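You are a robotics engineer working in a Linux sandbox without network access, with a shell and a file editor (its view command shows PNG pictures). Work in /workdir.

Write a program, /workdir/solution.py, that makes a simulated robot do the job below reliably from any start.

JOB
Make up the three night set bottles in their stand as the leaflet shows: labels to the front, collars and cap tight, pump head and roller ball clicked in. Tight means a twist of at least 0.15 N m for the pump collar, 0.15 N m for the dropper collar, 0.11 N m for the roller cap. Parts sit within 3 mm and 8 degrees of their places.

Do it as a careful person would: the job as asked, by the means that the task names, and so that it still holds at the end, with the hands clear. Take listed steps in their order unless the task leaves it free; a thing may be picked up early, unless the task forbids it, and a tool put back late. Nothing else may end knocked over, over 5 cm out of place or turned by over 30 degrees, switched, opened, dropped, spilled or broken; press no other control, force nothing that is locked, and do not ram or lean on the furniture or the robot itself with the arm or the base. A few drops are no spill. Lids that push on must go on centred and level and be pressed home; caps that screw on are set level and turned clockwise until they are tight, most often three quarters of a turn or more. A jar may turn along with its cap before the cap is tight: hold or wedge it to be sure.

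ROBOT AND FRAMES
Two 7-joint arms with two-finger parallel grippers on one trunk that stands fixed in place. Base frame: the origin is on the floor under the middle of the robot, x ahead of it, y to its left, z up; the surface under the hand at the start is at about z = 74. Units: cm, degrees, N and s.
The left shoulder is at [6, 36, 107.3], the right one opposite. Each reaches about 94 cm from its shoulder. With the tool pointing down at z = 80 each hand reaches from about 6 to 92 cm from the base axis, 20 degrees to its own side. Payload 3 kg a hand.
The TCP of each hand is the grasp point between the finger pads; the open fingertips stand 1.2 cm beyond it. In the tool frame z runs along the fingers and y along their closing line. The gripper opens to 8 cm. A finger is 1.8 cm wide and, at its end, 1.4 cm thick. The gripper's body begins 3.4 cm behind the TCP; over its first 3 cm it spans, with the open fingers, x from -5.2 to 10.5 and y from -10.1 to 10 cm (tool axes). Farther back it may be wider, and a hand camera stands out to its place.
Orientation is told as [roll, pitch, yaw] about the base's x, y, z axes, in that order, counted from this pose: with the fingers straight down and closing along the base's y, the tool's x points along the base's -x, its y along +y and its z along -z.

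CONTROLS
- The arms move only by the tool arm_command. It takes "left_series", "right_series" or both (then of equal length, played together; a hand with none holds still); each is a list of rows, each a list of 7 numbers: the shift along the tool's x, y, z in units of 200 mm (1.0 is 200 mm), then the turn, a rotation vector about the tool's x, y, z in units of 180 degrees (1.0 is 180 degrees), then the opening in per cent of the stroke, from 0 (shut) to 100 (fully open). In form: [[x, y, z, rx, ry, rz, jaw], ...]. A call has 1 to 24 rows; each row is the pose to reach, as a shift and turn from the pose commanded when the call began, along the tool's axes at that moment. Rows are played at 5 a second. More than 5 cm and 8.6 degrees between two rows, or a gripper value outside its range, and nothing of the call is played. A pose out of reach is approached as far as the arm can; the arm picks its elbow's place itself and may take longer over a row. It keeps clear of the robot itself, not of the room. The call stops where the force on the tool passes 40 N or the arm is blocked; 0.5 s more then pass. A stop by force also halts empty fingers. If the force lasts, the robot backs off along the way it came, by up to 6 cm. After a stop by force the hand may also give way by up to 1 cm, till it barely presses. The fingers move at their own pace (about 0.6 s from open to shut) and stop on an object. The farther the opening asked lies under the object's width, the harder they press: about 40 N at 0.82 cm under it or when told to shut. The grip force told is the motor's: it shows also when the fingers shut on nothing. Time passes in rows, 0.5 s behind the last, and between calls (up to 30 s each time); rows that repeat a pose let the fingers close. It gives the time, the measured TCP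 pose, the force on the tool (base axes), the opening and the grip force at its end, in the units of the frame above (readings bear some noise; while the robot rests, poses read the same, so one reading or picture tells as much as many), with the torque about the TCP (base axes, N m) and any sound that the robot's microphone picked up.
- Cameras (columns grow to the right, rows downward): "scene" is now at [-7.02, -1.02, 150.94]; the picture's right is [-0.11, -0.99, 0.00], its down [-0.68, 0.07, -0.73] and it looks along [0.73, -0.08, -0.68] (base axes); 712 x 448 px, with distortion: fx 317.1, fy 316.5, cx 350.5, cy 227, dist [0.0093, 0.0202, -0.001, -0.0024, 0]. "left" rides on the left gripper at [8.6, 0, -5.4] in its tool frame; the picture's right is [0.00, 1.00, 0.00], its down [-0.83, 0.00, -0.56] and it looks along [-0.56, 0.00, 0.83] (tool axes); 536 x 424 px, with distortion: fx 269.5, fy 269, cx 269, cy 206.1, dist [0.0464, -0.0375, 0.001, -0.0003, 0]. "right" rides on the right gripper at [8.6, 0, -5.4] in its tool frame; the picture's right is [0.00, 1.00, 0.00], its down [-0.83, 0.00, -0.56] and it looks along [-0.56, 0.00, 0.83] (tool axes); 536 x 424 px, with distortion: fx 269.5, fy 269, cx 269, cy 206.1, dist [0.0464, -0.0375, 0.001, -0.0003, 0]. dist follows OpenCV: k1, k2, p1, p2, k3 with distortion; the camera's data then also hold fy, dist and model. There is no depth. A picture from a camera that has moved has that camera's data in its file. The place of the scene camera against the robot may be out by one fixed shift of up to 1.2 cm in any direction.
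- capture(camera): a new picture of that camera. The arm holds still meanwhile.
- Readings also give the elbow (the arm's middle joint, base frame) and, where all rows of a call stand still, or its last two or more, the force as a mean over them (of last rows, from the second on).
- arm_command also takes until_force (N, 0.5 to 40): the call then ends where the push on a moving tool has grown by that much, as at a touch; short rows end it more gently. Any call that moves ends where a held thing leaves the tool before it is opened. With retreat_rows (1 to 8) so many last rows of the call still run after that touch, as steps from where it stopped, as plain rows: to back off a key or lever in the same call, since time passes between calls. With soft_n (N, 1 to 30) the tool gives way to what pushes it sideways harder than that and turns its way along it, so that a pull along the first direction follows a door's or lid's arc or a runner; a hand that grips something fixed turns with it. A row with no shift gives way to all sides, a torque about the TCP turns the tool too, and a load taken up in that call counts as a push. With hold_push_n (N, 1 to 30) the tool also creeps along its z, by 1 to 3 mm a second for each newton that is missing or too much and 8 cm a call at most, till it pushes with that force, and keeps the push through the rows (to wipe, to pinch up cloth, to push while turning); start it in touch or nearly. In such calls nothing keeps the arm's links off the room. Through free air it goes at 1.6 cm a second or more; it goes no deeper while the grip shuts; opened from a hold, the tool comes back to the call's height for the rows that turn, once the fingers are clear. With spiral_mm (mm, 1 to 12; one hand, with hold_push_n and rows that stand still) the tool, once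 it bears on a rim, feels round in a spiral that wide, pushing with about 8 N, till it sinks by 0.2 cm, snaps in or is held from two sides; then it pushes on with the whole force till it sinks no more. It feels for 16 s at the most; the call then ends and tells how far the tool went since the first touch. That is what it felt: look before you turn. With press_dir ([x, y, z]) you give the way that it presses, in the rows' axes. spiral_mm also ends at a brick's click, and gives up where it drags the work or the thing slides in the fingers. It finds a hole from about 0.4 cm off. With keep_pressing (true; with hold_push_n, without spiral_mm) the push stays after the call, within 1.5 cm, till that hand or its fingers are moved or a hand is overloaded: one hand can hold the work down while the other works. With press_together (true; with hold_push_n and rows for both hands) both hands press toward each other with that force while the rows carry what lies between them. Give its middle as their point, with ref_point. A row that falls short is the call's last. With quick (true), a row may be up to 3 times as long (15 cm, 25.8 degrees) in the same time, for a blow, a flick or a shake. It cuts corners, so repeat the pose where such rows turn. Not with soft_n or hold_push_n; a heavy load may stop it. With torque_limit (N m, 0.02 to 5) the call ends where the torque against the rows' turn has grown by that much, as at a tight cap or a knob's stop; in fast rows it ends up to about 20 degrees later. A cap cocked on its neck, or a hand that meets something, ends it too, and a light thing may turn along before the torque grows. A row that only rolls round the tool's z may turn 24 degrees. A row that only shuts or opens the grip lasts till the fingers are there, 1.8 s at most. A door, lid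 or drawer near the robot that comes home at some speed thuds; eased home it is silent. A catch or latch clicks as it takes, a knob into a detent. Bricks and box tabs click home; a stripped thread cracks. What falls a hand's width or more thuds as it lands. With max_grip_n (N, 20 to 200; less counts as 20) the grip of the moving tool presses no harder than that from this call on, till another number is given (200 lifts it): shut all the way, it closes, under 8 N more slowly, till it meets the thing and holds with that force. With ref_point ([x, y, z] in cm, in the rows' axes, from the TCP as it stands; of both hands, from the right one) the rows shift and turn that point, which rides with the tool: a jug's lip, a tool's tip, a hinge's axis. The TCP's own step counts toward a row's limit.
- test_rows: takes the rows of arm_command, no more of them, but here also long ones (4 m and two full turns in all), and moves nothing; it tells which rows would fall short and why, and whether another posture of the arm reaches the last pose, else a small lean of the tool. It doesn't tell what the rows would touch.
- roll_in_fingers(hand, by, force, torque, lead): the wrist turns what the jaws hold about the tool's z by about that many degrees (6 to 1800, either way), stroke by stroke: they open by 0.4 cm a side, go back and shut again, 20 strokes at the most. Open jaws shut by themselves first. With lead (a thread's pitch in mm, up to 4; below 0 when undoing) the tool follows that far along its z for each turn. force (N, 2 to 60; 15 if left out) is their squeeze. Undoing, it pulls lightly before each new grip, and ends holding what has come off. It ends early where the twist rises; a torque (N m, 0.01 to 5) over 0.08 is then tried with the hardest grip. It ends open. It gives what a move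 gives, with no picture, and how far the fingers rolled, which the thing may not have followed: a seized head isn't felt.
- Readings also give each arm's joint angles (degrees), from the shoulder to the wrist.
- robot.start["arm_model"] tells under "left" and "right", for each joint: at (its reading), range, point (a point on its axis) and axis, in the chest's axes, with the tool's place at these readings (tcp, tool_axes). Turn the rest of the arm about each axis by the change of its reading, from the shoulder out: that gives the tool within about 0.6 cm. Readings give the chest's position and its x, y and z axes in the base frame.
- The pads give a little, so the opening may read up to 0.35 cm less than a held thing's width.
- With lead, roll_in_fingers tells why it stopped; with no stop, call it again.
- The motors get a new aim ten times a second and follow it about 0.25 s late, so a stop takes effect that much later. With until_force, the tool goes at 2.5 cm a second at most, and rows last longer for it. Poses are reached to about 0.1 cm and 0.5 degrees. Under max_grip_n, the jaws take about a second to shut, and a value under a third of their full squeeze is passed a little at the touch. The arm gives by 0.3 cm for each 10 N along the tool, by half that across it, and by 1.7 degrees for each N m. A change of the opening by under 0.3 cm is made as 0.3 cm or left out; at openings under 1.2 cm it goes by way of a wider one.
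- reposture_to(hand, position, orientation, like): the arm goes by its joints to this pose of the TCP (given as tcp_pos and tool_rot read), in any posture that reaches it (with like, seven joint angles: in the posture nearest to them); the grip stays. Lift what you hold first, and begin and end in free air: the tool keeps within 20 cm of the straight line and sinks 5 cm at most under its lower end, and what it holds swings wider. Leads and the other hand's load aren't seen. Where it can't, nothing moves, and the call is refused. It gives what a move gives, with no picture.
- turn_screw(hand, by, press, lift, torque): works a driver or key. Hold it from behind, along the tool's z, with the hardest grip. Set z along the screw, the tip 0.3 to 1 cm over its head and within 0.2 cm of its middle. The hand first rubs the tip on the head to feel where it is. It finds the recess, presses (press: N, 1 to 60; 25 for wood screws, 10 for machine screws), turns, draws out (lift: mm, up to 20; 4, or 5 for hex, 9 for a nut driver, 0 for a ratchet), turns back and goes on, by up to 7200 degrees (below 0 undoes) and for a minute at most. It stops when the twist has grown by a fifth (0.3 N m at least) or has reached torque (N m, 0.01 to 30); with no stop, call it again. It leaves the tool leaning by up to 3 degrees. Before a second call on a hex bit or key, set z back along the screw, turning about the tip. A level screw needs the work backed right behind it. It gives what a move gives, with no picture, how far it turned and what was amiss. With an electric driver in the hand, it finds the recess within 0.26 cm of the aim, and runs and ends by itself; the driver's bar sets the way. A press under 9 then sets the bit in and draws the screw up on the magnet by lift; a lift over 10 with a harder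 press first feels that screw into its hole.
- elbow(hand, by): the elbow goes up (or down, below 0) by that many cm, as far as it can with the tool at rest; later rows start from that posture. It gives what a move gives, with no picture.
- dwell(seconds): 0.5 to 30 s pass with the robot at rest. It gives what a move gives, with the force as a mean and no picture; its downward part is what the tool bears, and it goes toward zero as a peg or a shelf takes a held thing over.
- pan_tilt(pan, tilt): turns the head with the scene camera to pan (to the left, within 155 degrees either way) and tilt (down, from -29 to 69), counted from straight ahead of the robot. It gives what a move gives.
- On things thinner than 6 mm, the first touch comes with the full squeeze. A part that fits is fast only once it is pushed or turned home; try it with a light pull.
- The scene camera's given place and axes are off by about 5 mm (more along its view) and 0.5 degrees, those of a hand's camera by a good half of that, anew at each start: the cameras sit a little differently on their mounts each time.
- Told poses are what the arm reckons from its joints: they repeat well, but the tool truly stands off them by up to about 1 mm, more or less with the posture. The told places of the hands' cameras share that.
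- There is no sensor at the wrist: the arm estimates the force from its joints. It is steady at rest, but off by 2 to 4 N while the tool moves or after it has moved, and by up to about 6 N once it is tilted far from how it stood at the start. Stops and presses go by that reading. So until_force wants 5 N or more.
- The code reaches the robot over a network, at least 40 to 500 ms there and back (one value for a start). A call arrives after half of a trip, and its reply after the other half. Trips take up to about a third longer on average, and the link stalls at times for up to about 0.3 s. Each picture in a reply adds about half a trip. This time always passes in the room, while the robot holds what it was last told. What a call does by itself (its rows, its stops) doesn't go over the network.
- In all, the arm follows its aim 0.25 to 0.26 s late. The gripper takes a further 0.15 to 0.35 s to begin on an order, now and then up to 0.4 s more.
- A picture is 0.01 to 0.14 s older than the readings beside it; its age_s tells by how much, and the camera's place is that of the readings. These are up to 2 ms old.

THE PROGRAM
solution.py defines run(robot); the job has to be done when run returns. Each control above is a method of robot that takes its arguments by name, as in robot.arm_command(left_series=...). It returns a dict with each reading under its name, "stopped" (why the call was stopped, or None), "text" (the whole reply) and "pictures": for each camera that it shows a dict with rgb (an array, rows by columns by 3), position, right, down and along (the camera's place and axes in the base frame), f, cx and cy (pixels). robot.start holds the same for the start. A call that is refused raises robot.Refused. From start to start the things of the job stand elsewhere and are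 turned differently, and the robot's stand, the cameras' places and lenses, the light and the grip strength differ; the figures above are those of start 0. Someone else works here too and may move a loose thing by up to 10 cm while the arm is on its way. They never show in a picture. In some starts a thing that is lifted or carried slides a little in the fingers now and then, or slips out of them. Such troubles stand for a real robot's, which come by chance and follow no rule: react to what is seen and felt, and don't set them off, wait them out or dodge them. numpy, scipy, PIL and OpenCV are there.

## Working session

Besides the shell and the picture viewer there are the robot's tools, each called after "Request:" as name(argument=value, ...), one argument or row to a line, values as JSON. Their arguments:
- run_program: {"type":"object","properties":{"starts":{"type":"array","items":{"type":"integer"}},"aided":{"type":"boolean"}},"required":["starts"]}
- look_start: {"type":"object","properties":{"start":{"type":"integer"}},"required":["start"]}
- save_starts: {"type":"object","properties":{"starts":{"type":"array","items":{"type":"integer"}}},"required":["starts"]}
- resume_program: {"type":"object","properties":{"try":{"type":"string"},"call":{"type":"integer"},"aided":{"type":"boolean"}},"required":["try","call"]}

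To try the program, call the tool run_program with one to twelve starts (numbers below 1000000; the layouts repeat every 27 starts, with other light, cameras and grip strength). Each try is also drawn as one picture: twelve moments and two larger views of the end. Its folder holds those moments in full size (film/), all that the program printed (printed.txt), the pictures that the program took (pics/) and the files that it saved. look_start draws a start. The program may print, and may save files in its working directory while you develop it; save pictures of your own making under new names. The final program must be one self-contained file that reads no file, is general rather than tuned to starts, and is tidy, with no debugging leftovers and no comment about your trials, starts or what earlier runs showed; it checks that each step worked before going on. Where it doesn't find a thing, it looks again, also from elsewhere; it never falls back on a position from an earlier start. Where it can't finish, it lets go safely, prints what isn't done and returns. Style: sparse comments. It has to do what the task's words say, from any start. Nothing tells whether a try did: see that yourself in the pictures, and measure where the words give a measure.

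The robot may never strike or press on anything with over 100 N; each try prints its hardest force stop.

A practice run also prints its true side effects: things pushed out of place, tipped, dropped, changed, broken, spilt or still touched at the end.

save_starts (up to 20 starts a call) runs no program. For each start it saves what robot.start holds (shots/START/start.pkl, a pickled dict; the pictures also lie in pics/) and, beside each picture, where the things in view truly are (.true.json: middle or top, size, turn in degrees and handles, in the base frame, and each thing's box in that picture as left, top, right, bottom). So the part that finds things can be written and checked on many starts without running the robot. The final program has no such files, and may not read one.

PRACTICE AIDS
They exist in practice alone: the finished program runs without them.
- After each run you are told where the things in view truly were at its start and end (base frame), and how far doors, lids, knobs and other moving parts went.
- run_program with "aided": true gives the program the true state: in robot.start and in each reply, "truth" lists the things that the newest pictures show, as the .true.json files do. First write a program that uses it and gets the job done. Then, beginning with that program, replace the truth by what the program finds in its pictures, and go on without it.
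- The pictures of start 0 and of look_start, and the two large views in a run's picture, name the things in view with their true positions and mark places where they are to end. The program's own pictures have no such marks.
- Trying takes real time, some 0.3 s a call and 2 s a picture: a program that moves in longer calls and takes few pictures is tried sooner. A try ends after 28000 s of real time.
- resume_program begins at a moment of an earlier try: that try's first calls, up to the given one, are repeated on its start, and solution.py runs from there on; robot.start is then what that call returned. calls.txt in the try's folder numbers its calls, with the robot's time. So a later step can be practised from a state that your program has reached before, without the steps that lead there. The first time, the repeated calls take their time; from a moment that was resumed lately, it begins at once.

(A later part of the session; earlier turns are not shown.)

```bash
cd /workdir; wc -l dev/*.py | tail -40; cat dev/mk.sh
```

```text
     9 dev/t20.py
     6 dev/t21.py
    27 dev/t22.py
    25 dev/t23.py
    16 dev/t24.py
    21 dev/t25.py
    20 dev/t26.py
    22 dev/t27.py
    25 dev/t28.py
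    13 dev/t29.py
    26 dev/t3.py
    12 dev/t4.py
    41 dev/t5.py
     8 dev/t6.py
    25 dev/t7.py
    16 dev/t8.py
    10 dev/t9.py
     8 dev/tr.py
    38 dev/x1.py
    10 dev/x10.py
    20 dev/x11.py
    20 dev/x12.py
    17 dev/x13.py
    10 dev/x14.py
    19 dev/x15.py
    29 dev/x16.py
    24 dev/x17.py
    14 dev/x18.py
    19 dev/x19.py
    37 dev/x2.py
    32 dev/x20.py
    33 dev/x21.py
    38 dev/x3.py
    36 dev/x4.py
    41 dev/x5.py
    46 dev/x6.py
    35 dev/x7.py
    25 dev/x8.py
    45 dev/x9.py
  4202 total
#!/bin/bash
cd /workdir/dev; ./build.sh core.py shapes.py arm.py calib.py find.py bench.py job.py "$@"
```

```bash
cd /workdir; cat dev/job.py
```

```text
# the height of the grip over a cap's seat while turning, and the twist that counts as tight, with a margin
TURNING = {"pump collar": (2.0, 0.3), "dropper collar": (2.5, 0.3), "roller cap": (2.6, 0.25)}
CLICKING = ("pump head", "roller ball")


class Job(Bench):
    def __init__(self, robot):
        super().__init__(robot)
        self.taken_from, self.collar_heights, self.clicked, self.on_thread = None, [], set(), False

    def attempt(self, step, *arguments):
        for tries_left in reversed(range(6)):
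            try:
                return step(*arguments)
            except Trouble as trouble:
                print(trouble)
                self.let_go()
                if not tries_left:
                    raise

    def let_go(self):
        """Puts a held thing back where it came from, and lifts the hands off the work."""
        for arm in self.arms:
            try:
                arm.ease()
                if arm.hold:
                    self.lift(arm)
                    self.put_down(arm, self.taken_from)
            except Trouble as trouble:
                print(trouble)
            self.release(arm)

    def choose_arm(self, name, goal):
        pos = self.things[name].pos
        arm = max(self.arms, key=lambda arm: (self.plan_grip(arm, name, goal)[0] > -0.4, arm.reach(pos)))
        self.give_way_to(arm)
        return arm

    def close_on(self, arm, name, pos, axes):
        part, body = PARTS[name], self.things[name]
        arm.opening = part.width + 1.4
        self.travel(arm, np.r_[pos[:2], body.pos[2] + body.shape.bounds[1, 2] + 2.6], axes)
        if not self.still_there(name, [arm.look()]):
            raise Trouble(f"the {name} has moved")
        arm.move(pos + 0.3 * UP, axes, 1.0, until_force=10)
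        arm.settle(pos, axes, within=0.05)
        arm.grip(part.force)
        if not -0.4 < arm.gap - part.width < 0.2:
            raise Trouble(f"the grip missed the {name}")
        arm.hold = Hold(name, body, arm.pos, arm.axes)

    def pick(self, arm, name, goal):
        ease, pos, axes = self.plan_grip(arm, name, goal)
        if ease < -0.8:
            raise Trouble(f"the {name} is out of reach")
        self.close_on(arm, name, pos, axes)
        self.taken_from = arm.load
        self.lift(arm)

    def lift(self, arm):
        arm.move(arm.pos + UP * (1 + length_below(arm.hold.name)), step=1.5)

    def check_load(self, arm, view):
        """Notes it if the held thing has slid in the fingers, and tells whether it has."""
        body, frame = arm.load, tool_axes(arm.yaw)
        pivot = (arm.pos - body.pos) @ body.axes
        snap(body, [view], (0, 0, (-0.3, 1.8)), 0.06, [(0, angle, 0) for angle in (-6, -3, 0, 3, 6)], frame=frame, pivot=pivot)
        fit(body, [view], (0.03, 0.03, 0.2), (0.3, 3), 0.3, frame=frame, pivot=pivot)
        slid = abs(body.world(pivot)[2] - arm.pos[2]) > 0.25
        if slid:
            arm.hold = Hold(arm.hold.name, body, arm.pos, arm.axes)
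        return slid

    def hover(self, arm, goal):
        """Brings the held thing over its goal; returns the view from there."""
        rise = PARTS[arm.hold.name].entry + 3
        goal = self.best_turn(arm, arm.hold, goal, rise)[1]
        self.travel(arm, *arm.hold.tool_pose(goal.moved(rise * UP)))
        view = arm.look()
        self.check_load(arm, view)
        return view

    def lower(self, arm, goal, rest):
        """Sets the held thing down on its goal, feeling round for the way in where it catches."""
        name = arm.hold.name
        if name in ROUND:
            goal = goal.moved(spin=arm.load.yaw - goal.yaw)
        height, tip = PARTS[name].entry, -length_below(name)
        for k in range(14):
            pos, axes = arm.hold.tool_pose(goal)
            start = pos + about_z(137.5 * k) @ (0.055 * math.sqrt(k), 0, height + 0.25)
            arm.move(start + 0.25 * UP, axes, 1.0)
            arm.settle(start, axes, arm.hold.offset + arm.hold.axes @ (tip * UP))
            arm.touch_down(pos[2], 14 if name == "pump head" else 6)
            if arm.pos[2] - pos[2] > rest + 0.25:
                self.check_load(arm, arm.look())
            if name in BOTTLES and arm.load.pos[2] - goal.pos[2] > 0.25:
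                arm.stay(2, hold_push_n=8, spiral_mm=3, press_dir=list(-arm.axes[2]))
                arm.ease()
                arm.touch_down(arm.hold.tool_pose(goal)[0][2])
            height = arm.load.pos[2] - goal.pos[2]
            if height < rest + 0.25:
                return
        raise Trouble(f"the {name} doesn't go in")

    def release(self, arm):
        """Opens a little, and rises clear of what was between the fingers."""
        if arm.hold:
            name, load = arm.hold.name, arm.load
            if name == "stand":
                self.follow(name, Body(load.shape, np.r_[load.pos[:2], arm.level], about_z(load.yaw)))
            else:
                self.things[name] = load
        if arm.opening == 0:
            arm.ease()
            arm.open(arm.gap + 1.0)
            arm.shift(3 * UP)

    def put_down(self, arm, goal):
        self.hover(arm, goal)
        self.lower(arm, goal, 0.0)
        self.release(arm)

    def bring_stand_near(self):
        """Moves the empty stand if the arms can't work on it upright where it is."""
        if self.reach_round(self.stand) > 2.5 and abs(wrap(self.stand.yaw + 90)) < 30:
            return
        arm = self.choose_arm("stand", self.stand)
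        self.find_stand(arm)
        goal = self.place_for_stand(self.see(arm, self.stand.pos - (10, 0, 0), 34, 0))
        if goal is None:
            raise Trouble("there is no free place for the stand")
        arm = self.choose_arm("stand", goal)
        self.inspect(arm, "serum bottle")
        goal.pos[2] = arm.level
        self.pick(arm, "stand", goal)
        self.put_down(arm, goal)
        self.find_stand(arm)
        if apart(self.stand.pos, goal.pos) > 1.5:
            raise Trouble("the stand isn't where it was to go")

    def fit_part(self, name):
        if name not in self.things:
            self.search(name)
        arm = self.choose_arm(name, self.place_of(name))
        if name not in self.mounted:
            self.mount(arm, name)
        elif name in CLICKING and name not in self.clicked:
            self.press_again(arm, name)
        if name in CLICKING and name not in self.clicked:
            raise Trouble(f"the {name} doesn't click in")
        if name == "pump collar" and not self.on_thread:
            self.start_thread(arm)
            self.on_thread = True
        if name in TURNING:
            self.screw(arm, name)
        elif not self.sits(arm, name, PARTS[name].rest * (name == "pump stem")):
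            if name not in CLICKING:
                self.mounted.remove(name)
            raise Trouble(f"the {name} doesn't sit right")

    def mount(self, arm, name):
        if name not in HOLDERS and self.plan_grip(arm, name, self.place_of(name))[0] < 0.2:
            spot = self.free_spot(arm, name)
            self.measure(arm, name)
            self.pick(arm, name, spot)
            self.put_down(arm, spot)
        self.inspect(arm, name)
        self.measure(arm, name)
        self.pick(arm, name, self.place_of(name))
        if not self.still_there("stand", [self.hover(arm, self.place_of(name))]):
            self.inspect(arm, name)
            self.hover(arm, self.place_of(name))
        arm.sounds = ""
        self.lower(arm, self.place_of(name), PARTS[name].rest)
        if name in CLICKING:
            self.click_in(arm, name)
        self.release(arm)
        self.mounted.append(name)

    def click_in(self, arm, name):
        for force in (22, 30, 38, 40):
            if "snap" not in arm.sounds:
                arm.shift(-2.4 * UP, 0.1, until_force=force)
                arm.ease()
        if "snap" in arm.sounds:
            self.clicked.add(name)

    def press_again(self, arm, name):
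        """Takes a fresh, higher grip on a part that sits loose in its place, and presses it home."""
        if not self.sits(arm, name, PARTS[name].rest):
            self.mounted.remove(name)
            raise Trouble(f"the {name} doesn't sit right")
        _, pos, axes = self.plan_grip(arm, name, self.things[name])
        self.close_on(arm, name, pos + 0.1 * UP, axes)
        self.click_in(arm, name)
        self.release(arm)

    def sits(self, arm, name, proud=0.0):
        """Looks whether a part sits in its place, level and the right way round."""
        views, body = self.inspect(arm, name), self.things[name]
        snap(body, views, (0.2, 0.2, (-0.6, 1.5)), 0.1, others=self.assembly)
        share = fit(body, views, 0.1, 2, 0 if name in ROUND else 3, self.assembly)
        if name in BOTTLES:
            turn_label_right(name, body, views)
        place = self.place_of(name)
        return (share > 0.3 and apart(body.pos, place.pos) < 0.45 and -0.6 < body.pos[2] - place.pos[2] < proud + 0.6
                and body.tilt < 8 and (name in ROUND or abs(wrap(body.yaw - place.yaw)) < 8))

    def over_neck(self, arm, height):
        """The tool's pose so high over the lotion bottle's mouth, closing along the stand."""
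        mouth = np.r_[self.things["lotion bottle"].world((0, 0, 10))[:2], arm.level + POCKET_FLOOR + 10]
        return mouth + height * UP, tool_axes(self.stand.yaw + 90)

    def feel_collar(self, arm):
        """How high the pump collar's top stands over the bottle's mouth, felt with a fingertip either side of the stem."""
        pos, axes = self.over_neck(arm, 3.5)
        if apart(arm.pos, pos) > 1 or abs(wrap(arm.yaw - self.stand.yaw - 90)) > 20:
            self.travel(arm, pos + 3 * UP, axes)
        arm.opening = 1.9
        arm.move(pos + 0.8 * UP, axes, 2.0)
        arm.settle(pos, axes, within=0.06)
        arm.touch_down(pos[2] - 1.5)
        arm.stay(6)
        height = arm.pos[2] - pos[2] + 2.3
        arm.shift(0.5 * UP)
        return height

    def let_slip_in(self, arm, height, spin):
        """Lifts the stem a little, turns it and lets it slide home; leaves it be if the bottle comes along."""
        bottle, view = self.things["lotion bottle"], arm.look()
        seen = bottle.moved()
        if fit(seen, [view], (0.1, 0.03, 0.03), 0, 1, self.assembly[:1] + self.assembly[-2:], self.stand.axes) < 0.3:
            self.inspect(arm, "pump collar")
            return False
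        bottle.pos += self.stand.axes[:, 0] * ((seen.pos - bottle.pos) @ self.stand.axes[:, 0])
        arm.settle(*self.over_neck(arm, 2.95), within=0.04)
        arm.grip(20)
        if not -0.25 < arm.gap - PARTS["pump stem"].width < 0.1:
            raise Trouble("the grip missed the pump stem")
        top, axes = arm.pos + height * UP, about_z(spin) @ arm.axes
        arm.shift(1.4 * UP, 0.5)
        snap(seen, [arm.look()], (0.1, 0.1, (-0.3, 1.7)), 0.05, others=self.assembly[:1])
        held = seen.pos[2] - bottle.pos[2] > 0.7
        if held:
            arm.shift(-1.4 * UP, 0.3)
        else:
            arm.move(top, axes)
            arm.settle(top, axes, within=0.035)
        arm.open(1.9)
        return held

    def start_thread(self, arm):
        """The stem is too snug for a push to bring the collar to its thread; sliding in freely, it gets there."""
        self.inspect(arm, "pump collar")
        self.stroke(arm, "pump collar", 90, 11, 0.5)
        held = False
        while len(self.collar_heights) < 130:
            self.collar_heights.append(self.feel_collar(arm))
            loose, k = np.median(self.collar_heights), len(self.collar_heights)
            if held or self.collar_heights[-1] < loose - 0.08:
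                self.stroke(arm, "pump collar", 120, 11, 0.8)
                if self.feel_collar(arm) < loose - 0.15 or held:
                    arm.shift(3 * UP)
                    return
            elif self.collar_heights[-1] > loose + 0.25:
                self.level_collar(arm)
                self.feel_collar(arm)
            held = self.let_slip_in(arm, 2.4 + 0.37 * k % 0.8, 11 + 3 * math.sin(2.4 * k))
        raise Trouble("the pump collar doesn't find its thread")

    def level_collar(self, arm):
        pos = self.things["lotion bottle"].world((0, 0, 11.4))
        for yaw in (-45 * arm.sign, 45 * arm.sign):
            arm.opening, axes = 5.0, tool_axes(self.stand.yaw + 90 + yaw)
            self.travel(arm, pos + 4 * UP, axes)
            arm.move(pos, axes, 1.0, until_force=10)
            arm.grip(30)
            arm.touch_down(pos[2] - 0.5)
            self.release(arm)

    def sweep(self, arm, name, pos):
        """The yaws between which the hand can turn a cap without meeting the other bottles."""
        obstacles, runs = self.obstacles(arm, at=pos), [[]]
        for yaw in arm.middle_yaw(pos) + np.arange(-135, 136, 5):
            if obstacles.room(pos, tool_axes(yaw), PARTS[name].width + 1.0) > 0.25:
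                runs[-1].append(yaw)
            else:
                runs.append([])
        run = max(runs, key=len)[1:-1]
        if len(run) < 9:
            raise Trouble(f"there is no room to turn the {name}")
        yaws = sorted(run, key=abs)[:31]
        return max(yaws), min(yaws)

    def stroke(self, arm, name, most, press, limit):
        """Turns a cap clockwise, bearing down so that the stand stays; gives the angle, and whether the twist ended it."""
        pos = self.seat_of(name) + TURNING[name][0] * UP
        first, last = self.sweep(arm, name, pos)
        arm.opening = PARTS[name].width + 1.0
        if arm.pos[2] > pos[2] + 1 or apart(arm.pos, pos) > 0.5:
            self.travel(arm, pos + 4.5 * UP, tool_axes(first))
            arm.move(pos + 0.3 * UP, tool_axes(first), 1.0, until_force=10)
        else:
            arm.roll(arm.yaw - first, 20)
        arm.settle(pos, tool_axes(first), within=0.04)
        arm.grip(40)
        if not -0.4 < arm.gap - PARTS[name].width < 0.2:
            raise Trouble(f"the grip missed the {name}")
        arm.shift(-press / 16 * UP, 0.3)
        stopped = arm.roll(min(most, first - last), 7, torque_limit=limit)["stopped"]
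        angle = first - arm.yaw
        arm.ease()
        arm.open(PARTS[name].width + 1.0)
        return angle, bool(stopped)

    def seat_of(self, name):
        bottle = bottle_of(name)
        return self.things[bottle].world((0, 0, BOTTLES[bottle][5] - 1.25))

    def thread_left(self, arm, name):
        """Looks how far over its seat the cap between the fingers stands, and where the stand is now."""
        views = [arm.look()]
        if not self.track_stand(views, (BOTTLES[bottle_of(name)][0], 0, 0), 20):
            views = self.inspect(arm, name)
        cap = self.things[name] = Body(SHAPES[name], self.seat_of(name), self.stand.axes)
        snap(cap, views, (0, 0, (-0.3, 1.6)), 0.05, others=self.assembly)
        fit(cap, views, (0.03, 0.03, 0.2), 1, 0, self.assembly)
        if name == "pump collar":
            self.things["pump stem"].pos = cap.pos + 1.25 * UP
        return cap.pos[2] - self.seat_of(name)[2]

    def screw(self, arm, name):
        """Turns a cap till it is down and twice stops the hand; a thread that is stiff at its start gets more force."""
        turned, stops, left = 0, 0, 1.0
        self.inspect(arm, name)
        for _ in range(40):
            stiff = stops and left > 0.4
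            angle, stopped = self.stroke(arm, name, *((25, 18, 1.0) if stiff else (150, 11, TURNING[name][1])))
            left = self.thread_left(arm, name)
            turned, stops = turned + angle, stops * (angle < 25) + 1 if stopped else 0
            if stops > 1 and left < 0.25:
                return
            if left > 1.1 or left > 0.55 and turned > 550:
                self.mounted.remove(name)
                self.on_thread = False
                raise Trouble(f"the {name} isn't on its thread")
        raise Trouble(f"the {name} doesn't get tight")


def run(robot):
    job = Job(robot)
    open_steps = list(PARTS)[1:]
    try:
        job.attempt(job.survey)
        job.attempt(job.bring_stand_near)
        while open_steps:
            job.attempt(job.fit_part, open_steps[0])
            open_steps.pop(0)
    except Trouble:
        print("Not done:", ", ".join(open_steps))
    for arm in job.arms:
        try:
            job.park(arm)
        except Trouble as trouble:
            print(trouble)
```

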